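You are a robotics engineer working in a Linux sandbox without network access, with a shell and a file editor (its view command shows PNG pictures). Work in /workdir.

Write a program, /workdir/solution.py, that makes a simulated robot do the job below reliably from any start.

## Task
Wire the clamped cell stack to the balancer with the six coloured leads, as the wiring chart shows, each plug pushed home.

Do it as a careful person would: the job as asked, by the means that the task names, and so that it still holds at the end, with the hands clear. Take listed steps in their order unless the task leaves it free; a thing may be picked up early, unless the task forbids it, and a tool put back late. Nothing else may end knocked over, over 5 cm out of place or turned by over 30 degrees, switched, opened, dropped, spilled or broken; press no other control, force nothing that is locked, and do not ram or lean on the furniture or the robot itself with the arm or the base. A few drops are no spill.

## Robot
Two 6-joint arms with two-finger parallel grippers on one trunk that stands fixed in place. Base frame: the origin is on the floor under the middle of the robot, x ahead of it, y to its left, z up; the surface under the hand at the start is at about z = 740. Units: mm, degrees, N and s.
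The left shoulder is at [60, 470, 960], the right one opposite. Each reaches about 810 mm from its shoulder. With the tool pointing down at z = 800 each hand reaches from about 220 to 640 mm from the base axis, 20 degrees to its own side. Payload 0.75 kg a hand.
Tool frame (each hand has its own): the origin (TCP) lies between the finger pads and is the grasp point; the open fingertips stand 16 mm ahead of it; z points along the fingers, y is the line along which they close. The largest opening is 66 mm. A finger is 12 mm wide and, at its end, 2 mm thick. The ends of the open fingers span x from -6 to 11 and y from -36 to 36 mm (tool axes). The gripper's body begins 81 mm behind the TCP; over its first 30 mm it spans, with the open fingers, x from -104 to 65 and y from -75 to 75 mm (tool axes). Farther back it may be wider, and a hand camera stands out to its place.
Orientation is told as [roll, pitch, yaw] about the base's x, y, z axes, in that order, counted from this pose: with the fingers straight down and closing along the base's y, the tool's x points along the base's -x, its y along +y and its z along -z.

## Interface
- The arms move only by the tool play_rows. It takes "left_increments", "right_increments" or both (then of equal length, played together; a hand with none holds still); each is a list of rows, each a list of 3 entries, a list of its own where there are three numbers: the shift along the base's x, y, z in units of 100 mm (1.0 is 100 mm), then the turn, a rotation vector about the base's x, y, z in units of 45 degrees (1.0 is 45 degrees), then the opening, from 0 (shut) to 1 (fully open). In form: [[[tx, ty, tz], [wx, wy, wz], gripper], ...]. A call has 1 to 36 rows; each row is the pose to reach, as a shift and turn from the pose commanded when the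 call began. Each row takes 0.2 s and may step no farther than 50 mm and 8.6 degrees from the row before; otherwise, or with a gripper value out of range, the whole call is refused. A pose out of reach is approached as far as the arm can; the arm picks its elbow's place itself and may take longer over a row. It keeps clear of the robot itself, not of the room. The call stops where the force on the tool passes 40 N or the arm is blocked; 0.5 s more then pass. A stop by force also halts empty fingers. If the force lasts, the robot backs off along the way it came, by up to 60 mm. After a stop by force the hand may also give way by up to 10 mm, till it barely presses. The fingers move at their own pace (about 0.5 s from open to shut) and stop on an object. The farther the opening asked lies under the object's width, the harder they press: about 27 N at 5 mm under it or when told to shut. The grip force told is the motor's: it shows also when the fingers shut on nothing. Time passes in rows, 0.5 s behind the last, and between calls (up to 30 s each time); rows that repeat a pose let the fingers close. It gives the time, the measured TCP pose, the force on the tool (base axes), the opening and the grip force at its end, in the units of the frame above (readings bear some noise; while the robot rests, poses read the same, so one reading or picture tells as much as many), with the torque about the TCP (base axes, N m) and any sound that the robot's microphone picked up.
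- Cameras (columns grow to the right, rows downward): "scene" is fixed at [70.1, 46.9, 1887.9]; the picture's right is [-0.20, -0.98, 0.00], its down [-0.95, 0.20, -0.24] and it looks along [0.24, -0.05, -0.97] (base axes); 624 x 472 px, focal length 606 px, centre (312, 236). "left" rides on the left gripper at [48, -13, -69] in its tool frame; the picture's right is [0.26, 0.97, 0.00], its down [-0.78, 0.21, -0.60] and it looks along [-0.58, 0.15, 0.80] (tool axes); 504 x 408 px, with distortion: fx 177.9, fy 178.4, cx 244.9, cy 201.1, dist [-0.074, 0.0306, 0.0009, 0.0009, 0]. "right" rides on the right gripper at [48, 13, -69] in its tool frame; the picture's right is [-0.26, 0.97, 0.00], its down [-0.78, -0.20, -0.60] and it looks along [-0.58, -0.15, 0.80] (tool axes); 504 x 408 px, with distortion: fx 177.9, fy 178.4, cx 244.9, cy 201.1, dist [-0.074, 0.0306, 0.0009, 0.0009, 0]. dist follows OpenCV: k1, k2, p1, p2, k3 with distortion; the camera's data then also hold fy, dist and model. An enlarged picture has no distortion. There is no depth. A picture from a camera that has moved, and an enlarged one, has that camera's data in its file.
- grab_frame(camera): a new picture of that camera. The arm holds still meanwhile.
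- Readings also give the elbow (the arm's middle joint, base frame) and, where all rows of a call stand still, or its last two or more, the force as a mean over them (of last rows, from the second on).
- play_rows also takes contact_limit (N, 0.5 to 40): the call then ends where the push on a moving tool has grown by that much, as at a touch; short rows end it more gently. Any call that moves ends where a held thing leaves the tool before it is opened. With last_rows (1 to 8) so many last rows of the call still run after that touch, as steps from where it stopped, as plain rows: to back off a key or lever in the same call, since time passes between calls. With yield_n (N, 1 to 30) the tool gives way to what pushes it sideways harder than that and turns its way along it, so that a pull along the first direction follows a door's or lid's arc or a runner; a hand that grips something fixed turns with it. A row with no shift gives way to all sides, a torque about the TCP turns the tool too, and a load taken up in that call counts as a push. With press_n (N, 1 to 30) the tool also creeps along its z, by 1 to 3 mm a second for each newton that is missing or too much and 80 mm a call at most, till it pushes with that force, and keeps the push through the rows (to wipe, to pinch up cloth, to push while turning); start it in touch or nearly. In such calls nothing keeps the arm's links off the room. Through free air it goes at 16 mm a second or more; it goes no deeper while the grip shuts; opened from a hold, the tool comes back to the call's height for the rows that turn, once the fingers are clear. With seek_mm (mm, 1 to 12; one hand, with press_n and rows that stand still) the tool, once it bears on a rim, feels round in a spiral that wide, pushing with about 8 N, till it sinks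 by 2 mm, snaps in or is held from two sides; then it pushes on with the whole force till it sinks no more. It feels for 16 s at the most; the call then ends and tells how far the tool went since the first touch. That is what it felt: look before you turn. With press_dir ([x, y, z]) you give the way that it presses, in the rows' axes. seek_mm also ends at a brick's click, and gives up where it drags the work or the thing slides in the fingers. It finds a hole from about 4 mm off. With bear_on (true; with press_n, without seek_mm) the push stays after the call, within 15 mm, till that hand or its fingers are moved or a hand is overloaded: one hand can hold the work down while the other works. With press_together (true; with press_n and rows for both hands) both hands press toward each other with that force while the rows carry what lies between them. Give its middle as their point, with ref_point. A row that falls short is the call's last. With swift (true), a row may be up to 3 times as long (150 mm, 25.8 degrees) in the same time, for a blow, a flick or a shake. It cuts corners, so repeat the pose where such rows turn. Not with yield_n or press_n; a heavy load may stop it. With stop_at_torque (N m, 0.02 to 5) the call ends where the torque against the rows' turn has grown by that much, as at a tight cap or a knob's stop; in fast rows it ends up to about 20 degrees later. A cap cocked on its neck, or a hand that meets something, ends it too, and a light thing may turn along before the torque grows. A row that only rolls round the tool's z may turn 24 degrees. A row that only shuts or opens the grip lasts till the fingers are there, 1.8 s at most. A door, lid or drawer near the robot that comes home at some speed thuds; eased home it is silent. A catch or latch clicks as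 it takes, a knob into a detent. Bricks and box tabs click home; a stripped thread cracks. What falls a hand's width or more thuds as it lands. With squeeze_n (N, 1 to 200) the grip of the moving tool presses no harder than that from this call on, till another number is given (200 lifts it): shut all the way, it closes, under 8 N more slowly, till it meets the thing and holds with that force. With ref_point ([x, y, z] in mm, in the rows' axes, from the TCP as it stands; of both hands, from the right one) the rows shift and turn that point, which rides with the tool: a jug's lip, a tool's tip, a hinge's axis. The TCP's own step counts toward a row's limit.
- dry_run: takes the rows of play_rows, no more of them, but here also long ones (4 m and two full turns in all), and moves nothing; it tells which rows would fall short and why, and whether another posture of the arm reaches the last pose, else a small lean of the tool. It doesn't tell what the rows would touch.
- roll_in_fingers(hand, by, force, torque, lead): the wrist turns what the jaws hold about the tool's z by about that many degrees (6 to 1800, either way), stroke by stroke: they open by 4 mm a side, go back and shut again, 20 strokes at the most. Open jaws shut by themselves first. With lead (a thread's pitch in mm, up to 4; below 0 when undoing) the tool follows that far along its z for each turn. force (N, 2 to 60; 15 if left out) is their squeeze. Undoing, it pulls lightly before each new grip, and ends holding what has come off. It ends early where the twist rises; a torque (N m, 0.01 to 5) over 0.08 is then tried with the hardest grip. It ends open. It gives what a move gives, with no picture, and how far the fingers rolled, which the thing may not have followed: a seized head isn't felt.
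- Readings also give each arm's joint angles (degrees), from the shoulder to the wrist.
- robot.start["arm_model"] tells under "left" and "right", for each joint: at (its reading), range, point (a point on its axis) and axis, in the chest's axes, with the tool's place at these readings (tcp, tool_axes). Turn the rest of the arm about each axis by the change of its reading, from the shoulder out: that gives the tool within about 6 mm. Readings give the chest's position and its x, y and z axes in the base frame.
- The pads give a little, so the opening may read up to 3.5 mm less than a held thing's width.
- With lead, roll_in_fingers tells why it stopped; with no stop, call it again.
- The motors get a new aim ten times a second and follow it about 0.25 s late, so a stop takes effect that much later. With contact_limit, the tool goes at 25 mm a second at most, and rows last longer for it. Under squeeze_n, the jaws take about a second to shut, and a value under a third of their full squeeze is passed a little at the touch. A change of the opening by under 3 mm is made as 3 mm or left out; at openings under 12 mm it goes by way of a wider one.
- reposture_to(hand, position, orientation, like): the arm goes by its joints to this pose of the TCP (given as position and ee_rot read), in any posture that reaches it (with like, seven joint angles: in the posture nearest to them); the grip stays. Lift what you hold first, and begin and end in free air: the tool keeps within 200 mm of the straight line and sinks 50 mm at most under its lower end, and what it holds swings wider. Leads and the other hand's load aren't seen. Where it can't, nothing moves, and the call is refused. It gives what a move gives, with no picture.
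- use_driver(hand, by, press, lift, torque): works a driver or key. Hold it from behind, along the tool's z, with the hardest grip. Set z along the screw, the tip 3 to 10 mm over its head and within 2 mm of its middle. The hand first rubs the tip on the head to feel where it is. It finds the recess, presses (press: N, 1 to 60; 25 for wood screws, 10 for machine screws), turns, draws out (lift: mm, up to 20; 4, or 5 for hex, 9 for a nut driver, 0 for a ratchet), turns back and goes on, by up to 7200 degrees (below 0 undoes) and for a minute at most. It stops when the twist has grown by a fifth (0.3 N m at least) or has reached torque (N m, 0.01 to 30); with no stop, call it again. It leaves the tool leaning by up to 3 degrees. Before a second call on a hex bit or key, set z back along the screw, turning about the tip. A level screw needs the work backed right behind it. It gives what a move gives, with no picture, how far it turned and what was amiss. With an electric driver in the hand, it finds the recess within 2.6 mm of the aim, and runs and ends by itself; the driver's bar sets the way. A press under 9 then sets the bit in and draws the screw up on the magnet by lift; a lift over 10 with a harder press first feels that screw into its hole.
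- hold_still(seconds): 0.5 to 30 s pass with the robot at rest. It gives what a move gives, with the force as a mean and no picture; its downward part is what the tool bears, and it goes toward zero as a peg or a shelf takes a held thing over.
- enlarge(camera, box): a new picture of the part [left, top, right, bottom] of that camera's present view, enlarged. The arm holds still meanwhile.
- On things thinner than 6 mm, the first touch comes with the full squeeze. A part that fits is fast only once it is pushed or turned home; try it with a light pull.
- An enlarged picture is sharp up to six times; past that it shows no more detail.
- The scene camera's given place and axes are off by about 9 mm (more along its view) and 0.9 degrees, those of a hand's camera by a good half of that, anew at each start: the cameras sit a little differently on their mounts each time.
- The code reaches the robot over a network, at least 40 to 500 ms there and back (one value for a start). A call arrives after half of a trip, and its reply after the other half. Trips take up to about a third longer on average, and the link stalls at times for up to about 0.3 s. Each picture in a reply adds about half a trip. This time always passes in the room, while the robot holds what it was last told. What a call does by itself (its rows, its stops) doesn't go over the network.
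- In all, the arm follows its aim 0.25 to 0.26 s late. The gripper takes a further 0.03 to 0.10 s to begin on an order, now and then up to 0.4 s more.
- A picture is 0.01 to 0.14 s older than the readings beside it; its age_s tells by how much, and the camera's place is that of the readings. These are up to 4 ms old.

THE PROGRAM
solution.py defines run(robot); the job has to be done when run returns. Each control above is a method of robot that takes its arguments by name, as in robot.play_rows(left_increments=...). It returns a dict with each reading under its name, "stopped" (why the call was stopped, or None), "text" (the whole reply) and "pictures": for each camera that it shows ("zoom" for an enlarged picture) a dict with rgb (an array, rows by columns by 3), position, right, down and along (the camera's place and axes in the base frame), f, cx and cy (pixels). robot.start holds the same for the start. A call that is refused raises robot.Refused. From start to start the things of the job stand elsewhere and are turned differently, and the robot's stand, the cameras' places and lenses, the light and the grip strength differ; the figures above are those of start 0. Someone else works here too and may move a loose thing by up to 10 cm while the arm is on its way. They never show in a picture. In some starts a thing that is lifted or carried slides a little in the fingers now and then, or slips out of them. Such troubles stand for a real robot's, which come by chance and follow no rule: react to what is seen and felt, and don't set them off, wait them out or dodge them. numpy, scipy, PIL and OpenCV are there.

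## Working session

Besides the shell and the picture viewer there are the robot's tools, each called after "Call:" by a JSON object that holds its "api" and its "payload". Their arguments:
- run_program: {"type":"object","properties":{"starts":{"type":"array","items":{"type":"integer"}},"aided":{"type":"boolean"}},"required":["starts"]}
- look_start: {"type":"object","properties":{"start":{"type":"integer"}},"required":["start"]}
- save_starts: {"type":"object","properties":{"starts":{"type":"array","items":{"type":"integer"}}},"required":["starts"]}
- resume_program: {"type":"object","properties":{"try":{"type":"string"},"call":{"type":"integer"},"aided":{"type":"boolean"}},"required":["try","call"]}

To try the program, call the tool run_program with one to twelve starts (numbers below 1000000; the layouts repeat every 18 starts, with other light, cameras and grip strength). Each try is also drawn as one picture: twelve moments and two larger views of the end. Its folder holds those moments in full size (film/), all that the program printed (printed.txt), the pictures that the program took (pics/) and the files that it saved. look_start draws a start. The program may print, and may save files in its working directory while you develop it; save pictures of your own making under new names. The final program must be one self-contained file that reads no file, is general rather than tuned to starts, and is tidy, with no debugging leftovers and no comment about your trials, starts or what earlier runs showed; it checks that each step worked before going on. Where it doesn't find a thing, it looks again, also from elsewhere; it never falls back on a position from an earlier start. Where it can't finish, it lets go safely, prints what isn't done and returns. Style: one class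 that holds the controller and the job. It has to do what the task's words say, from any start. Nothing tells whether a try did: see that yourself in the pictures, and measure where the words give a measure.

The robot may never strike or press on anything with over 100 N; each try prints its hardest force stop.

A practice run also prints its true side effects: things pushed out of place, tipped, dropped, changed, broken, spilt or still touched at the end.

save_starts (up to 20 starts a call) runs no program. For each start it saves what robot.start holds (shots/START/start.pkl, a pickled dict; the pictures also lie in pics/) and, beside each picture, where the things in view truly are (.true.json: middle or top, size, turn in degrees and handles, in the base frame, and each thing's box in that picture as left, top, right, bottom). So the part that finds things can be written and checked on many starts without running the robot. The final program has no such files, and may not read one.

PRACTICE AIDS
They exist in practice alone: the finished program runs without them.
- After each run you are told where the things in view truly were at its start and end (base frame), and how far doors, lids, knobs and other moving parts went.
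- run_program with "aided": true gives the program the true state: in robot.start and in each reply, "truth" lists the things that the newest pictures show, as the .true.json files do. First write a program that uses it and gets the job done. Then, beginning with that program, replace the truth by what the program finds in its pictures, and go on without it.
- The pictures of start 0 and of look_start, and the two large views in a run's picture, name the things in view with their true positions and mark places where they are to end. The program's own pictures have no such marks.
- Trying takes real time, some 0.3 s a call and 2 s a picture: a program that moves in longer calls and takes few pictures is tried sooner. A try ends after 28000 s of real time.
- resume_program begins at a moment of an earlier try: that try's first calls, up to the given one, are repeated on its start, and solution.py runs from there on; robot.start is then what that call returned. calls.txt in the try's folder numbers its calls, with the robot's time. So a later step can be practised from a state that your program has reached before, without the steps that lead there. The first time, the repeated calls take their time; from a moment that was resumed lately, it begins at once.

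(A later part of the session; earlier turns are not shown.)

Call:
{"api": "run_program", "payload": {"starts": [0,2,3,6,9,13,4,5], "aided": true}}

```text
start 0: the program crashed; ended at 151 s after 105 calls; force stops 0; side effects: wi red lead a is still touched; wi red lead b is still touched; picture: runs/028_start0/film.png
truly, at the start (base frame, mm): green lead middle [522.0, 424.0, 743.0]; green plug middle [378.0, 419.0, 746.0], turned -80.0 degrees; green plug middle [386.0, 376.0, 746.0], turned -80.0 degrees; white lead middle [504.0, 276.0, 745.0]; white plug middle [356.0, 283.0, 747.0], turned -84.0 degrees; white plug middle [369.0, 237.0, 746.0], turned -89.0 degrees; black lead middle [418.0, 254.0, 743.0]; black plug middle [278.0, 219.0, 746.0], turned -68.0 degrees; black plug middle [294.0, 179.0, 746.0], turned -71.0 degrees; blue lead middle [388.0, -277.0, 752.0]; blue plug middle [283.0, -229.0, 746.0], turned -79.0 degrees; blue plug middle [291.0, -273.0, 746.0], turned -80.0 degrees; red lead middle [560.0, -422.0, 743.0]; red plug middle [430.0, -359.0, 746.0], turned -107.0 degrees; red plug middle [417.0, -401.0, 746.0], turned -107.0 degrees; yellow lead middle [427.0, -349.0, 745.0]
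truly, at the end (base frame, mm): green lead middle [522.0, 424.0, 743.0]; green plug middle [378.0, 419.0, 746.0], turned -80.0 degrees; green plug middle [386.0, 376.0, 746.0], turned -80.0 degrees; white lead middle [504.0, 276.0, 745.0]; white plug middle [356.0, 283.0, 747.0], turned -84.0 degrees; white plug middle [369.0, 237.0, 746.0], turned -89.0 degrees; black lead middle [418.0, 254.0, 743.0]; black plug middle [278.0, 219.0, 746.0], turned -68.0 degrees; black plug middle [294.0, 179.0, 746.0], turned -71.0 degrees; blue lead middle [388.0, -277.0, 752.0]; blue plug middle [283.0, -229.0, 747.0], turned -79.0 degrees; blue plug middle [291.0, -273.0, 746.0], turned -80.0 degrees; red lead middle [368.0, -46.0, 1042.0]; red plug middle [359.0, -164.0, 861.0], turned 74.0 degrees; red plug middle [331.0, 102.0, 1069.0], turned -24.0 degrees; yellow lead middle [489.0, -365.0, 744.0]
Traceback (most recent call last):
  File "solution.py", line 1553, in run
    if not w.thread(h, s, home): w.draw_out(h, s); continue
           ~~~~~~~~^^^^^^^^^^^^
  File "solution.py", line 1494, in thread
    r = _thread(w, h, s, home)
  File "solution.py", line 1269, in thread
    mouth = self.sight_socket(hand, socket) if self.go(hand, shift(60 * Z) @ home @ inverse(load.pose), 4, 30) else None
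            ~~~~~~~~~~~~~~~~~^^^^^^^^^^^^^^
  File "solution.py", line 1475, in g
    n0 = self.robot.n; t0 = time.process_time(); r = f(self, *a, **k)
                                                     ~^^^^^^^^^^^^^^^
  File "solution.py", line 1247, in sight_socket
    view = self.look(hand, (self.socket(socket) + apply(self.tool(hand) @ self.held[hand].pose, 10 * Z)) / 2, 3)
  File "solution.py", line 1443, in look
    d['state'] = pickle.dumps({k: v for k, v in vars(self).items() if k not in ('robot', 'reading', 'lens')}); d['tools'] = {h: self.tool(h) for h in SIDE}
                 ~~~~~~~~~~~~^^^^^^^^^^^^^^^^^^^^^^^^^^^^^^^^^^^^^^^^^^^^^^^^^^^^^^^^^^^^^^^^^^^^^^^^^^^^^^^^
AttributeError: Can't get local object 'run.<locals>.<lambda>'

start 2: the program crashed; ended at 155 s after 107 calls; force stops 0; side effects: wi red lead a is still touched; wi red lead b is still touched; picture: runs/028_start2/film.png
truly, at the start (base frame, mm): green lead middle [612.0, 274.0, 744.0]; green plug middle [474.0, 315.0, 747.0], turned -98.0 degrees; green plug middle [467.0, 271.0, 747.0], turned -98.0 degrees; white lead middle [463.0, 261.0, 743.0]; white plug middle [323.0, 223.0, 746.0], turned -66.0 degrees; white plug middle [341.0, 183.0, 746.0], turned -66.0 degrees; black lead middle [552.0, 93.0, 743.0]; black plug middle [423.0, 158.0, 746.0], turned -108.0 degrees; black plug middle [410.0, 116.0, 746.0], turned -108.0 degrees; blue lead middle [621.0, -353.0, 743.0]; blue plug middle [470.0, -335.0, 746.0], turned -87.0 degrees; blue plug middle [485.0, -384.0, 746.0], turned -91.0 degrees; red lead middle [478.0, -387.0, 743.0]; red plug middle [333.0, -393.0, 746.0], turned -79.0 degrees; red plug middle [342.0, -436.0, 746.0], turned -79.0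 degrees; yellow lead middle [602.0, -473.0, 743.0]
truly, at the end (base frame, mm): green lead middle [612.0, 274.0, 744.0]; green plug middle [474.0, 315.0, 747.0], turned -98.0 degrees; green plug middle [467.0, 271.0, 747.0], turned -98.0 degrees; white lead middle [463.0, 261.0, 743.0]; white plug middle [323.0, 223.0, 746.0], turned -66.0 degrees; white plug middle [341.0, 183.0, 746.0], turned -66.0 degrees; black lead middle [552.0, 93.0, 743.0]; black plug middle [423.0, 158.0, 746.0], turned -108.0 degrees; black plug middle [410.0, 116.0, 746.0], turned -108.0 degrees; blue lead middle [601.0, -367.0, 743.0]; blue plug middle [470.0, -335.0, 746.0], turned -87.0 degrees; red lead middle [427.0, -84.0, 1023.0]; red plug middle [378.0, 52.0, 1064.0], turned -22.0 degrees; red plug middle [405.0, -214.0, 859.0], turned 45.0 degrees; yellow lead middle [602.0, -473.0, 743.0]; yellow plug middle [458.0, -461.0, 746.0], turned -86.0 degrees
Traceback (most recent call last):
  File "solution.py", line 1553, in run
    if not w.thread(h, s, home): w.draw_out(h, s); continue
           ~~~~~~~~^^^^^^^^^^^^
  File "solution.py", line 1494, in thread
    r = _thread(w, h, s, home)
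  File "solution.py", line 1269, in thread
    mouth = self.sight_socket(hand, socket) if self.go(hand, shift(60 * Z) @ home @ inverse(load.pose), 4, 30) else None
            ~~~~~~~~~~~~~~~~~^^^^^^^^^^^^^^
  File "solution.py", line 1475, in g
    n0 = self.robot.n; t0 = time.process_time(); r = f(self, *a, **k)
                                                     ~^^^^^^^^^^^^^^^
  File "solution.py", line 1247, in sight_socket
    view = self.look(hand, (self.socket(socket) + apply(self.tool(hand) @ self.held[hand].pose, 10 * Z)) / 2, 3)
  File "solution.py", line 1443, in look
    d['state'] = pickle.dumps({k: v for k, v in vars(self).items() if k not in ('robot', 'reading', 'lens')}); d['tools'] = {h: self.tool(h) for h in SIDE}
                 ~~~~~~~~~~~~^^^^^^^^^^^^^^^^^^^^^^^^^^^^^^^^^^^^^^^^^^^^^^^^^^^^^^^^^^^^^^^^^^^^^^^^^^^^^^^^
AttributeError: Can't get local object 'run.<locals>.<lambda>'

start 3: the program crashed; ended at 148 s after 104 calls; force stops 0; side effects: wi red lead a is still touched; wi red lead b is still touched; picture: runs/028_start3/film.png
truly, at the start (base frame, mm): green lead middle [455.0, 419.0, 743.0]; green plug middle [312.0, 440.0, 746.0], turned -90.0 degrees; green plug middle [312.0, 396.0, 746.0], turned -90.0 degrees; white lead middle [550.0, 364.0, 743.0]; white plug middle [415.0, 312.0, 746.0], turned -60.0 degrees; white plug middle [437.0, 273.0, 746.0], turned -60.0 degrees; black lead middle [453.0, 209.0, 743.0]; black plug middle [323.0, 204.0, 746.0], turned -97.0 degrees; black plug middle [318.0, 161.0, 746.0], turned -97.0 degrees; blue lead middle [522.0, -249.0, 743.0]; blue plug middle [379.0, -225.0, 746.0], turned -91.0 degrees; blue plug middle [378.0, -269.0, 746.0], turned -91.0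 degrees; red lead middle [508.0, -346.0, 743.0]; red plug middle [368.0, -310.0, 746.0], turned -96.0 degrees; red plug middle [364.0, -354.0, 746.0], turned -96.0 degrees; yellow lead middle [449.0, -452.0, 743.0]
truly, at the end (base frame, mm): green lead middle [455.0, 419.0, 743.0]; green plug middle [312.0, 440.0, 746.0], turned -90.0 degrees; green plug middle [312.0, 396.0, 746.0], turned -90.0 degrees; white lead middle [550.0, 364.0, 743.0]; white plug middle [415.0, 312.0, 746.0], turned -60.0 degrees; white plug middle [437.0, 273.0, 746.0], turned -60.0 degrees; black lead middle [453.0, 209.0, 743.0]; black plug middle [323.0, 204.0, 746.0], turned -97.0 degrees; black plug middle [318.0, 161.0, 746.0], turned -97.0 degrees; blue lead middle [522.0, -249.0, 743.0]; blue plug middle [379.0, -225.0, 746.0], turned -91.0 degrees; blue plug middle [378.0, -269.0, 746.0], turned -91.0 degrees; red lead middle [375.0, 39.0, 994.0]; red plug middle [379.0, 152.0, 1069.0], turned -15.0 degrees; red plug middle [409.0, -115.0, 860.0], turned 45.0 degrees; yellow lead middle [449.0, -452.0, 743.0]
Traceback (most recent call last):
  File "solution.py", line 1553, in run
    if not w.thread(h, s, home): w.draw_out(h, s); continue
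           ~~~~~~~~^^^^^^^^^^^^
  File "solution.py", line 1494, in thread
    r = _thread(w, h, s, home)
  File "solution.py", line 1269, in thread
    mouth = self.sight_socket(hand, socket) if self.go(hand, shift(60 * Z) @ home @ inverse(load.pose), 4, 30) else None
            ~~~~~~~~~~~~~~~~~^^^^^^^^^^^^^^
  File "solution.py", line 1475, in g
    n0 = self.robot.n; t0 = time.process_time(); r = f(self, *a, **k)
                                                     ~^^^^^^^^^^^^^^^
  File "solution.py", line 1247, in sight_socket
    view = self.look(hand, (self.socket(socket) + apply(self.tool(hand) @ self.held[hand].pose, 10 * Z)) / 2, 3)
  File "solution.py", line 1443, in look
    d['state'] = pickle.dumps({k: v for k, v in vars(self).items() if k not in ('robot', 'reading', 'lens')}); d['tools'] = {h: self.tool(h) for h in SIDE}
                 ~~~~~~~~~~~~^^^^^^^^^^^^^^^^^^^^^^^^^^^^^^^^^^^^^^^^^^^^^^^^^^^^^^^^^^^^^^^^^^^^^^^^^^^^^^^^
AttributeError: Can't get local object 'run.<locals>.<lambda>'

start 6: the program crashed; ended at 195 s after 105 calls; force stops 0; side effects: wi red lead a is still touched; wi red lead b is still touched; picture: runs/028_start6/film.png
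truly, at the start (base frame, mm): green lead middle [497.0, 331.0, 743.0]; green plug middle [352.0, 336.0, 746.0], turned -83.0 degrees; green plug middle [357.0, 293.0, 746.0], turned -83.0 degrees; white lead middle [612.0, 215.0, 743.0]; white plug middle [469.0, 234.0, 746.0], turned -89.0 degrees; white plug middle [470.0, 190.0, 746.0], turned -89.0 degrees; black lead middle [494.0, 100.0, 743.0]; black plug middle [360.0, 122.0, 746.0], turned -106.0 degrees; black plug middle [348.0, 80.0, 746.0], turned -106.0 degrees; blue lead middle [487.0, -322.0, 744.0]; blue plug middle [366.0, -265.0, 746.0], turned -62.0 degrees; blue plug middle [386.0, -305.0, 746.0], turned -64.0 degrees; red lead middle [514.0, -357.0, 743.0]; red plug middle [369.0, -360.0, 746.0], turned -80.0 degrees; red plug middle [377.0, -404.0, 746.0], turned -80.0 degrees; yellow lead middle [555.0, -478.0, 743.0]
truly, at the end (base frame, mm): green lead middle [497.0, 331.0, 743.0]; green plug middle [352.0, 336.0, 746.0], turned -83.0 degrees; green plug middle [357.0, 293.0, 746.0], turned -83.0 degrees; white lead middle [612.0, 215.0, 743.0]; white plug middle [469.0, 234.0, 746.0], turned -89.0 degrees; white plug middle [470.0, 190.0, 746.0], turned -89.0 degrees; black lead middle [494.0, 100.0, 743.0]; black plug middle [360.0, 122.0, 746.0], turned -106.0 degrees; black plug middle [348.0, 80.0, 746.0], turned -106.0 degrees; blue lead middle [490.0, -313.0, 743.0]; blue plug middle [366.0, -265.0, 746.0], turned -62.0 degrees; blue plug middle [385.0, -304.0, 746.0], turned -64.0 degrees; red lead middle [478.0, -92.0, 1035.0]; red plug middle [457.0, -215.0, 858.0], turned 30.0 degrees; yellow lead middle [555.0, -478.0, 743.0]; yellow plug middle [411.0, -465.0, 746.0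], turned -87.0 degrees
Traceback (most recent call last):
  File "solution.py", line 1553, in run
    if not w.thread(h, s, home): w.draw_out(h, s); continue
           ~~~~~~~~^^^^^^^^^^^^
  File "solution.py", line 1494, in thread
    r = _thread(w, h, s, home)
  File "solution.py", line 1269, in thread
    mouth = self.sight_socket(hand, socket) if self.go(hand, shift(60 * Z) @ home @ inverse(load.pose), 4, 30) else None
            ~~~~~~~~~~~~~~~~~^^^^^^^^^^^^^^
  File "solution.py", line 1475, in g
    n0 = self.robot.n; t0 = time.process_time(); r = f(self, *a, **k)
                                                     ~^^^^^^^^^^^^^^^
  File "solution.py", line 1247, in sight_socket
    view = self.look(hand, (self.socket(socket) + apply(self.tool(hand) @ self.held[hand].pose, 10 * Z)) / 2, 3)
  File "solution.py", line 1443, in look
    d['state'] = pickle.dumps({k: v for k, v in vars(self).items() if k not in ('robot', 'reading', 'lens')}); d['tools'] = {h: self.tool(h) for h in SIDE}
                 ~~~~~~~~~~~~^^^^^^^^^^^^^^^^^^^^^^^^^^^^^^^^^^^^^^^^^^^^^^^^^^^^^^^^^^^^^^^^^^^^^^^^^^^^^^^^
AttributeError: Can't get local object 'run.<locals>.<lambda>'

start 9: the program crashed; ended at 162 s after 103 calls; force stops 0; side effects: wi red lead a is still touched; wi red lead b is still touched; picture: runs/028_start9/film.png
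truly, at the start (base frame, mm): green lead middle [556.0, 398.0, 744.0]; green plug middle [417.0, 361.0, 746.0], turned -64.0 degrees; green plug middle [434.0, 321.0, 746.0], turned -67.0 degrees; white lead middle [478.0, 342.0, 743.0]; white plug middle [339.0, 290.0, 746.0], turned -61.0 degrees; white plug middle [367.0, 255.0, 746.0], turned -64.0 degrees; black lead middle [460.0, 212.0, 743.0]; black plug middle [316.0, 195.0, 746.0], turned -74.0 degrees; black plug middle [328.0, 152.0, 746.0], turned -74.0 degrees; blue lead middle [443.0, -288.0, 743.0]; blue plug middle [297.0, -275.0, 746.0], turned -82.0 degrees; blue plug middle [303.0, -319.0, 746.0], turned -82.0 degrees; red lead middle [459.0, -402.0, 743.0]; red plug middle [320.0, -362.0, 746.0], turned -97.0 degrees; red plug middle [314.0, -406.0, 746.0], turned -97.0 degrees; yellow lead middle [619.0, -555.0, 743.0]
truly, at the end (base frame, mm): green lead middle [556.0, 398.0, 744.0]; green plug middle [417.0, 361.0, 746.0], turned -64.0 degrees; green plug middle [434.0, 321.0, 746.0], turned -67.0 degrees; white lead middle [478.0, 342.0, 743.0]; white plug middle [339.0, 290.0, 746.0], turned -61.0 degrees; white plug middle [367.0, 255.0, 746.0], turned -64.0 degrees; black lead middle [460.0, 212.0, 743.0]; black plug middle [316.0, 195.0, 746.0], turned -74.0 degrees; black plug middle [328.0, 152.0, 746.0], turned -74.0 degrees; blue lead middle [443.0, -288.0, 743.0]; blue plug middle [297.0, -275.0, 746.0], turned -82.0 degrees; blue plug middle [303.0, -319.0, 746.0], turned -82.0 degrees; red lead middle [373.0, -10.0, 994.0]; red plug middle [378.0, 101.0, 1067.0], turned -18.0 degrees; red plug middle [406.0, -163.0, 861.0], turned 46.0 degrees; yellow lead middle [619.0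, -555.0, 743.0]
Traceback (most recent call last):
  File "solution.py", line 1553, in run
    if not w.thread(h, s, home): w.draw_out(h, s); continue
           ~~~~~~~~^^^^^^^^^^^^
  File "solution.py", line 1494, in thread
    r = _thread(w, h, s, home)
  File "solution.py", line 1269, in thread
    mouth = self.sight_socket(hand, socket) if self.go(hand, shift(60 * Z) @ home @ inverse(load.pose), 4, 30) else None
            ~~~~~~~~~~~~~~~~~^^^^^^^^^^^^^^
  File "solution.py", line 1475, in g
    n0 = self.robot.n; t0 = time.process_time(); r = f(self, *a, **k)
                                                     ~^^^^^^^^^^^^^^^
  File "solution.py", line 1247, in sight_socket
    view = self.look(hand, (self.socket(socket) + apply(self.tool(hand) @ self.held[hand].pose, 10 * Z)) / 2, 3)
  File "solution.py", line 1443, in look
    d['state'] = pickle.dumps({k: v for k, v in vars(self).items() if k not in ('robot', 'reading', 'lens')}); d['tools'] = {h: self.tool(h) for h in SIDE}
                 ~~~~~~~~~~~~^^^^^^^^^^^^^^^^^^^^^^^^^^^^^^^^^^^^^^^^^^^^^^^^^^^^^^^^^^^^^^^^^^^^^^^^^^^^^^^^
AttributeError: Can't get local object 'run.<locals>.<lambda>'

start 13: the program crashed; ended at 151 s after 103 calls; force stops 0; side effects: wi red lead a is still touched; wi red lead b is still touched; picture: runs/028_start13/film.png
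truly, at the start (base frame, mm): green lead middle [600.0, 270.0, 745.0]; green plug middle [493.0, 368.0, 747.0], turned -122.0 degrees; green plug middle [469.0, 330.0, 746.0], turned -122.0 degrees; white lead middle [519.0, 290.0, 744.0]; white plug middle [375.0, 295.0, 746.0], turned -83.0 degrees; white plug middle [380.0, 252.0, 746.0], turned -83.0 degrees; black lead middle [552.0, 209.0, 743.0]; black plug middle [410.0, 192.0, 746.0], turned -76.0 degrees; black plug middle [420.0, 149.0, 746.0], turned -74.0 degrees; blue lead middle [485.0, -223.0, 777.0]; blue plug middle [365.0, -250.0, 746.0], turned -75.0 degrees; blue plug middle [377.0, -293.0, 746.0], turned -75.0 degrees; red lead middle [490.0, -307.0, 743.0]; red plug middle [354.0, -355.0, 746.0], turned -62.0 degrees; red plug middle [375.0, -394.0, 746.0], turned -62.0 degrees; yellow lead middle [636.0, -566.0, 743.0]
truly, at the end (base frame, mm): green lead middle [600.0, 270.0, 745.0]; green plug middle [493.0, 368.0, 747.0], turned -122.0 degrees; green plug middle [469.0, 330.0, 746.0], turned -122.0 degrees; white lead middle [519.0, 290.0, 744.0]; white plug middle [375.0, 295.0, 746.0], turned -83.0 degrees; white plug middle [380.0, 252.0, 746.0], turned -83.0 degrees; black lead middle [552.0, 209.0, 743.0]; black plug middle [410.0, 192.0, 746.0], turned -76.0 degrees; black plug middle [420.0, 149.0, 746.0], turned -74.0 degrees; blue lead middle [485.0, -223.0, 777.0]; blue plug middle [365.0, -250.0, 746.0], turned -75.0 degrees; blue plug middle [377.0, -293.0, 746.0], turned -75.0 degrees; red lead middle [488.0, -42.0, 1023.0]; red plug middle [430.0, 103.0, 1066.0], turned -45.0 degrees; red plug middle [458.0, -167.0, 857.0], turned 31.0 degrees; yellow lead middle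 [636.0, -566.0, 743.0]
Traceback (most recent call last):
  File "solution.py", line 1553, in run
    if not w.thread(h, s, home): w.draw_out(h, s); continue
           ~~~~~~~~^^^^^^^^^^^^
  File "solution.py", line 1494, in thread
    r = _thread(w, h, s, home)
  File "solution.py", line 1269, in thread
    mouth = self.sight_socket(hand, socket) if self.go(hand, shift(60 * Z) @ home @ inverse(load.pose), 4, 30) else None
            ~~~~~~~~~~~~~~~~~^^^^^^^^^^^^^^
  File "solution.py", line 1475, in g
    n0 = self.robot.n; t0 = time.process_time(); r = f(self, *a, **k)
                                                     ~^^^^^^^^^^^^^^^
  File "solution.py", line 1247, in sight_socket
    view = self.look(hand, (self.socket(socket) + apply(self.tool(hand) @ self.held[hand].pose, 10 * Z)) / 2, 3)
  File "solution.py", line 1443, in look
    d['state'] = pickle.dumps({k: v for k, v in vars(self).items() if k not in ('robot', 'reading', 'lens')}); d['tools'] = {h: self.tool(h) for h in SIDE}
                 ~~~~~~~~~~~~^^^^^^^^^^^^^^^^^^^^^^^^^^^^^^^^^^^^^^^^^^^^^^^^^^^^^^^^^^^^^^^^^^^^^^^^^^^^^^^^
AttributeError: Can't get local object 'run.<locals>.<lambda>'

start 4: the program crashed; ended at 166 s after 105 calls; force stops 0; side effects: wi red lead a is still touched; wi red lead b is still touched; picture: runs/028_start4/film.png
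truly, at the start (base frame, mm): green lead middle [624.0, 443.0, 743.0]; green plug middle [483.0, 408.0, 746.0], turned -67.0 degrees; green plug middle [500.0, 367.0, 746.0], turned -67.0 degrees; white lead middle [534.0, 311.0, 743.0]; white plug middle [395.0, 352.0, 746.0], turned -98.0 degrees; white plug middle [389.0, 309.0, 746.0], turned -98.0 degrees; black lead middle [473.0, 213.0, 743.0]; black plug middle [354.0, 168.0, 746.0], turned -81.0 degrees; black plug middle [361.0, 124.0, 746.0], turned -81.0 degrees; blue lead middle [629.0, -244.0, 743.0]; blue plug middle [484.0, -240.0, 746.0], turned -83.0 degrees; blue plug middle [490.0, -284.0, 746.0], turned -83.0 degrees; red lead middle [520.0, -344.0, 743.0]; red plug middle [385.0, -290.0, 746.0], turned -102.0 degrees; red plug middle [376.0, -332.0, 746.0], turned -102.0 degrees; yellow lead middle [640.0, -344.0, 744.0]
truly, at the end (base frame, mm): green lead middle [624.0, 443.0, 743.0]; green plug middle [483.0, 408.0, 746.0], turned -67.0 degrees; green plug middle [500.0, 367.0, 746.0], turned -67.0 degrees; white lead middle [534.0, 311.0, 743.0]; white plug middle [395.0, 352.0, 746.0], turned -98.0 degrees; white plug middle [389.0, 309.0, 746.0], turned -98.0 degrees; black lead middle [473.0, 213.0, 743.0]; black plug middle [354.0, 168.0, 746.0], turned -81.0 degrees; black plug middle [361.0, 124.0, 746.0], turned -81.0 degrees; blue lead middle [629.0, -244.0, 743.0]; blue plug middle [484.0, -240.0, 746.0], turned -83.0 degrees; blue plug middle [490.0, -284.0, 746.0], turned -83.0 degrees; red lead middle [470.0, -15.0, 1043.0]; red plug middle [455.0, -115.0, 856.0], turned -120.0 degrees; red plug middle [432.0, 155.0, 1070.0], turned -40.0 degrees; yellow lead middle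 [637.0, -341.0, 743.0]
Traceback (most recent call last):
  File "solution.py", line 1553, in run
    if not w.thread(h, s, home): w.draw_out(h, s); continue
           ~~~~~~~~^^^^^^^^^^^^
  File "solution.py", line 1494, in thread
    r = _thread(w, h, s, home)
  File "solution.py", line 1269, in thread
    mouth = self.sight_socket(hand, socket) if self.go(hand, shift(60 * Z) @ home @ inverse(load.pose), 4, 30) else None
            ~~~~~~~~~~~~~~~~~^^^^^^^^^^^^^^
  File "solution.py", line 1475, in g
    n0 = self.robot.n; t0 = time.process_time(); r = f(self, *a, **k)
                                                     ~^^^^^^^^^^^^^^^
  File "solution.py", line 1247, in sight_socket
    view = self.look(hand, (self.socket(socket) + apply(self.tool(hand) @ self.held[hand].pose, 10 * Z)) / 2, 3)
  File "solution.py", line 1443, in look
    d['state'] = pickle.dumps({k: v for k, v in vars(self).items() if k not in ('robot', 'reading', 'lens')}); d['tools'] = {h: self.tool(h) for h in SIDE}
                 ~~~~~~~~~~~~^^^^^^^^^^^^^^^^^^^^^^^^^^^^^^^^^^^^^^^^^^^^^^^^^^^^^^^^^^^^^^^^^^^^^^^^^^^^^^^^
AttributeError: Can't get local object 'run.<locals>.<lambda>'

start 5: the program crashed; ended at 191 s after 104 calls; force stops 0; side effects: wi red lead a is still touched; wi red lead b is still touched; picture: runs/028_start5/film.png
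truly, at the start (base frame, mm): green lead middle [563.0, 314.0, 743.0]; green plug middle [415.0, 337.0, 746.0], turned -93.0 degrees; green plug middle [427.0, 293.0, 746.0], turned -91.0 degrees; white lead middle [438.0, 279.0, 743.0]; white plug middle [294.0, 271.0, 746.0], turned -75.0 degrees; white plug middle [305.0, 229.0, 746.0], turned -75.0 degrees; black lead middle [555.0, 221.0, 743.0]; black plug middle [417.0, 215.0, 746.0], turned -74.0 degrees; black plug middle [415.0, 169.0, 746.0], turned -72.0 degrees; blue lead middle [519.0, -265.0, 744.0]; blue plug middle [372.0, -267.0, 746.0], turned -58.0 degrees; blue plug middle [395.0, -305.0, 746.0], turned -59.0 degrees; red lead middle [416.0, -310.0, 743.0]; red plug middle [272.0, -323.0, 746.0], turned -76.0 degrees; red plug middle [282.0, -366.0, 746.0], turned -76.0 degrees; yellow lead middle [550.0, -450.0, 743.0]
truly, at the end (base frame, mm): green lead middle [563.0, 314.0, 743.0]; green plug middle [415.0, 337.0, 746.0], turned -93.0 degrees; green plug middle [427.0, 293.0, 746.0], turned -91.0 degrees; white lead middle [438.0, 279.0, 743.0]; white plug middle [294.0, 271.0, 746.0], turned -75.0 degrees; white plug middle [305.0, 229.0, 746.0], turned -75.0 degrees; black lead middle [555.0, 221.0, 743.0]; black plug middle [417.0, 215.0, 746.0], turned -74.0 degrees; black plug middle [415.0, 169.0, 746.0], turned -72.0 degrees; blue lead middle [488.0, -321.0, 743.0]; blue plug middle [371.0, -266.0, 746.0], turned -64.0 degrees; blue plug middle [345.0, -349.0, 746.0], turned -62.0 degrees; red lead middle [357.0, -48.0, 1042.0]; red plug middle [358.0, -164.0, 857.0], turned 74.0 degrees; red plug middle [328.0, 103.0, 1066.0], turned -24.0 degrees; yellow lead middle [550.0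, -450.0, 743.0]
Traceback (most recent call last):
  File "solution.py", line 1553, in run
    if not w.thread(h, s, home): w.draw_out(h, s); continue
           ~~~~~~~~^^^^^^^^^^^^
  File "solution.py", line 1494, in thread
    r = _thread(w, h, s, home)
  File "solution.py", line 1269, in thread
    mouth = self.sight_socket(hand, socket) if self.go(hand, shift(60 * Z) @ home @ inverse(load.pose), 4, 30) else None
            ~~~~~~~~~~~~~~~~~^^^^^^^^^^^^^^
  File "solution.py", line 1475, in g
    n0 = self.robot.n; t0 = time.process_time(); r = f(self, *a, **k)
                                                     ~^^^^^^^^^^^^^^^
  File "solution.py", line 1247, in sight_socket
    view = self.look(hand, (self.socket(socket) + apply(self.tool(hand) @ self.held[hand].pose, 10 * Z)) / 2, 3)
  File "solution.py", line 1443, in look
    d['state'] = pickle.dumps({k: v for k, v in vars(self).items() if k not in ('robot', 'reading', 'lens')}); d['tools'] = {h: self.tool(h) for h in SIDE}
                 ~~~~~~~~~~~~^^^^^^^^^^^^^^^^^^^^^^^^^^^^^^^^^^^^^^^^^^^^^^^^^^^^^^^^^^^^^^^^^^^^^^^^^^^^^^^^
AttributeError: Can't get local object 'run.<locals>.<lambda>'
```

```bash
cd /workdir && ls && wc -l src/*.py && cat mk2.sh && cat src/a_head.py
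```

```text
__pycache__
cal0.py
devlib.py
e1.py
e10.py
e11.py
e2.py
e3.py
e4.py
e5.py
e6.py
e7.py
e8.py
e9.py
lg.sh
lib.py
m1.py
m10.py
m11.py
m12.py
m13.py
m14.py
m15.py
m16.py
m17.py
m18.py
m19.py
m2.py
m20.py
m21.py
m22.py
m3.py
m4.py
m5.py
m6.py
m7.py
m8.py
m9.py
mk.sh
mk2.sh
mode.py
pics
runs
sheet.py
shots
show.py
solution.py
src
src_bak1
src_old_handover
start0
tipl.py
tmp
vis0.py
  225 src/a_head.py
  128 src/b_disc.py
  192 src/c_plug.py
  349 src/d_base.py
   99 src/dev.py
   54 src/e_find.py
  267 src/f_take.py
   83 src/g_insert.py
  118 src/h_job.py
   12 src/x1.py
   14 src/x2.py
   11 src/x3.py
   33 src/x4.py
   15 src/x5.py
   37 src/x6.py
   49 src/x7.py
 1686 total
#!/bin/bash
cd /workdir/src; cat [a-h]_*.py dev.py "$@" > ../solution.py; python3 -m py_compile ../solution.py
"""Wires the cell stack to the balancer with the six coloured leads.

The arms are first calibrated against the two socket panels. Each plug is then found with a hand
camera, taken by its body, set over its socket by sight, pushed home and checked. Plugs that the
inserting arm cannot take are passed over by the other hand or first laid down in a better place.
Lengths are in mm and angles in degrees; poses are 4 x 4 matrices in the base frame.
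"""
import itertools
from types import SimpleNamespace

import cv2
import numpy as np
from scipy import ndimage
from scipy.optimize import least_squares
from scipy.spatial.transform import Rotation

X, Y, Z = np.eye(3)
SIDE = {'left': 1.0, 'right': -1.0}
OTHER = {'left': 'right', 'right': 'left'}

# The wiring chart: lead colour -> (socket on the stack, socket on the balancer).
WIRING = {'black': ('B0', '1'), 'yellow': ('B1', '2'), 'green': ('B2', '3'),
          'blue': ('B3', '4'), 'red': ('B4', '5'), 'white': ('T', '6')}

# Socket panels: names row by row from the far left, pitch along x and y, height, outline.
PANELS = {'stack': SimpleNamespace(names=('B1', 'T', 'B3', 'B0', 'B2', 'B4'), pitch=(60, 50), height=122,
                                   low=(-61, -80), high=(57, 80)),
          'balancer': SimpleNamespace(names=('1', '2', '3', '4', '5', '6'), pitch=(50, 45), height=45,
                                      low=(-57, -73), high=(108, 73))}
SOCKETS = {name: (key, np.array([(0.5 - i // 3) * panel.pitch[0], (1 - i % 3) * panel.pitch[1], 0.0]))
           for key, panel in PANELS.items() for i, name in enumerate(panel.names)}
DISC_RADIUS = 10.6
TABLE_HEIGHT = 740.0

# Plug frame: origin in the middle of the body, z along the pin.
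PLUG_HALF, PLUG_BEVEL, PLUG_FACE, PLUG_TIP, PLUG_TAIL = 6.5, 2.93, 16.0, 32.0, -28.0
BODY_WIDTH = 12.0
HANG_LENGTH, CABLE_BEND = 486.0, 28.0

# Tints as (log red/green, log blue/green) against the stack's grey top, with the range of their strength.
TINTS = {'neutral': ((0.02, -0.025), 0, 1.5), 'mat': ((-0.2, 0.135), 0.85, 1.3), 'brass': ((0.07, -0.32), 0.65, 1.5),
         'green': ((-0.6, -0.44), 0.55, 2), 'blue': ((-0.33, 0.5), 0.72, 2), 'red': ((0.8, 0.02), 0.5, 2),
         'yellow': ((0.15, -0.95), 0.75, 2)}

JOINT_RANGE = np.array([[-175, 175], [-104, 70], [20, 178], [-175, 175], [12, 126], [-175, 175]], float)
FULL_OPENING = 66.0
WRIST_LENGTH = 199.7
HOVER = 60.0
STILL = (np.zeros(3), np.zeros(3))

# The hand as spheres (x, y, z, radius) in the tool frame; a finger's y counts from its pad.
FINGER = np.array([[x, y, z, r] for xs, y, z, r in (
    ((-1, 6.5), 1, 16, 1.5), ((-3.5, 7.5), 3.5, 8, 2.5), ((-6, 8), 6, -3, 4.5), ((-9, 8), 10.5, -17, 7.5),
    ((-13, 9), 14.5, -33, 10), ((-18, 17), 17, -49, 11.5), ((-10, 10), 17, -66, 13)) for x in xs])
PALM = np.array([[x, y, -85, 16] for x in (-8, 7) for y in range(-63, 64, 21)]
                + [[x, y, z, 9] for x, z in ((-107, -115), (-102, -102), (-69, -117), (-74, -130)) for y in (-15, 15)]
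                + [[-88, 0, -116, 20], [-50, 0, -122, 16], [-10, 0, -115, 34], [0, 0, -150, 36], [0, 0, -190, 38],
                   [55, -16, -81, 14], [32, -8, -86, 8]])


def socket_of(colour, hand):
    """The left hand serves the stack and the right hand the balancer."""
    return WIRING[colour][hand == 'right']


def unit(v):
    return np.asarray(v, float) / np.linalg.norm(v)


def rigid(rotation=np.eye(3), origin=(0, 0, 0)):
    pose = np.eye(4)
    pose[:3, :3], pose[:3, 3] = rotation, origin
    return pose


def shift(v):
    return rigid(origin=v)


def spin(axis, angle):
    """Turn about the x (0), y (1) or z (2) axis."""
    c, s = np.cos(np.radians(angle)), np.sin(np.radians(angle))
    i, j = (axis + 1) % 3, (axis + 2) % 3
    pose = np.eye(4)
    pose[i, i], pose[i, j], pose[j, i], pose[j, j] = c, -s, s, c
    return pose


def nudge(v):
    """Pose from a rotation vector and a shift."""
    return rigid(cv2.Rodrigues(np.radians(np.array(v[:3], float)))[0], v[3:6])


def turn_between(a, b):
    """Rotation vector, in base axes, that takes pose a to pose b."""
    return Rotation.from_matrix(b[:3, :3] @ a[:3, :3].T).as_rotvec(degrees=True)


def apart(a, b):
    return np.linalg.norm(a[:3, 3] - b[:3, 3])


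def inverse(pose):
    return rigid(pose[:3, :3].T, -pose[:3, :3].T @ pose[:3, 3])


def apply(pose, points):
    return np.asarray(points, float) @ pose[:3, :3].T + pose[:3, 3]


def frame(z, x, origin):
    """Pose with its z along z and its x as near to x as can be."""
    z = unit(z)
    y = unit(np.cross(z, x))
    return rigid(np.c_[np.cross(y, z), y, z], origin)


def heading(angle):
    return np.array([np.cos(np.radians(angle)), np.sin(np.radians(angle)), 0.0])


def bearing(v):
    return np.degrees(np.arctan2(v[1], v[0]))


def shoulder(hand):
    return np.array([60.0, 470.0 * SIDE[hand], 960.0])


def arm_chain(hand, q):
    """Elbow, wrist and tool pose at these joint angles."""
    s = SIDE[hand]
    upper = shift(shoulder(hand)) @ spin(2, -s * q[0]) @ spin(1, q[1])
    elbow = upper @ shift((60, 0, 300)) @ spin(1, q[2])
    wrist = elbow @ shift((0, 0, 300)) @ spin(2, -s * q[3]) @ spin(1, q[4]) @ spin(2, -s * q[5])
    return elbow[:3, 3], wrist[:3, 3], wrist @ shift(WRIST_LENGTH * Z)


def forward(hand, q):
    return arm_chain(hand, q)[2]


def backward(hand, pose):
    """Joint angles for a tool pose, or None where it is out of reach."""
    s = SIDE[hand]
    w = apply(pose, -WRIST_LENGTH * Z) - shoulder(hand)
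    upper, skew = np.hypot(60, 300), np.arctan2(60, 300)
    c = (w @ w - upper ** 2 - 300 ** 2) / (2 * upper * 300)
    if abs(c) > 1:
        return None
    bend = np.arccos(c)
    lift = np.arctan2(np.hypot(w[0], w[1]), w[2]) - np.arctan2(300 * np.sin(bend), upper + 300 * np.cos(bend))
    m = inverse(spin(2, bearing(w)) @ spin(1, np.degrees(lift + bend))) @ pose
    return np.degrees([-s * np.arctan2(w[1], w[0]), lift - skew, bend + skew, -s * np.arctan2(m[1, 2], m[0, 2]),
                       np.arccos(np.clip(m[2, 2], -1, 1)), -s * np.arctan2(m[2, 1], -m[2, 0])])


def joint_margin(q):
    return -np.inf if q is None else np.minimum(q - JOINT_RANGE[:, 0], JOINT_RANGE[:, 1] - q).min()


def hand_spheres(hand, opening):
    finger = FINGER + [0, opening / 2, 0, 0]
    return np.vstack([finger, finger * [1, -1, 1, 1], PALM * [1, SIDE[hand], 1, 1]])


def arm_spheres(hand, q, opening):
    """Centres and radii of the spheres that cover hand and forearm."""
    elbow, wrist, pose = arm_chain(hand, q)
    spheres = hand_spheres(hand, opening)
    forearm = wrist + np.linspace(0.13, 1, 7)[:, None] * (elbow - wrist)
    return np.vstack([apply(pose, spheres[:, :3]), forearm]), np.r_[spheres[:, 3], np.full(7, 40.0)]


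def spheres_distance(a, b):
    return (np.linalg.norm(a[0][:, None] - b[0], axis=-1) - a[1][:, None] - b[1]).min()


def box_distance(points, low, high):
    d = np.maximum(np.subtract(low, points), np.subtract(points, high))
    return np.linalg.norm(np.maximum(d, 0), axis=-1) + np.minimum(d.max(-1), 0)


def segment_distance(points, a, b):
    along = np.clip((points - a) @ (b - a) / max((b - a) @ (b - a), 1e-9), 0, 1)
    return np.linalg.norm(points - a - along[..., None] * (b - a), axis=-1)


def camera_mount(hand):
    s = SIDE[hand]
    return frame((-0.5769, 0.1532 * s, 0.8023), (0.2565 * s, 0.9665, 0), (47.9, -12.8 * s, -69.1))


def grip_pose(lean, station, sink, facing=1):
    """Tool pose in the frame of a plug whose x is up.

    The fingers point down and lean toward the pin (facing 1) or the cable (-1); their lowest corner is at that
    station along the plug and sink below its axis.
    """
    c, s = np.cos(np.radians(lean)), np.sin(np.radians(lean))
    pose = frame(s * facing * Z - c * X, s * X + c * facing * Z, station * Z - sink * X)
    return pose @ shift((2 if lean >= 0 else -7.5, 0, -17.5))


def hanging_cable(plug):
    """Points along a lead that hangs from a plug in that pose; the last is the middle of its far plug."""
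    tail = -plug[:3, 2]
    outward = tail * [1, 1, 0] / max(np.hypot(*tail[:2]), 1e-6)
    first = np.arccos(np.clip(-tail[2], -0.999, 1)) / 2
    lengths = np.r_[np.arange(10, 130, 15), HANG_LENGTH]
    angles = 2 * np.arctan(np.tan(first / 2) * np.exp(-lengths / CABLE_BEND))
    out, up = 2 * CABLE_BEND * (np.sin(first) - np.sin(angles)), 2 * CABLE_BEND * (np.cos(angles) - np.cos(first)) - lengths
    return apply(plug, PLUG_TAIL * Z) + out[:, None] * outward + up[:, None] * Z


def cable_gap(hand, tool, cable):
    """Least gap between a cable, given as a chain of points, and the body of the hand."""
    spheres = PALM * [1, SIDE[hand], 1, 1]
    centres = apply(tool, spheres[:, :3])
    return min((segment_distance(centres, a, b) - spheres[:, 3]).min() for a, b in zip(cable, cable[1:]))


AIR_GRIP = grip_pose(42, -1, 8)
```

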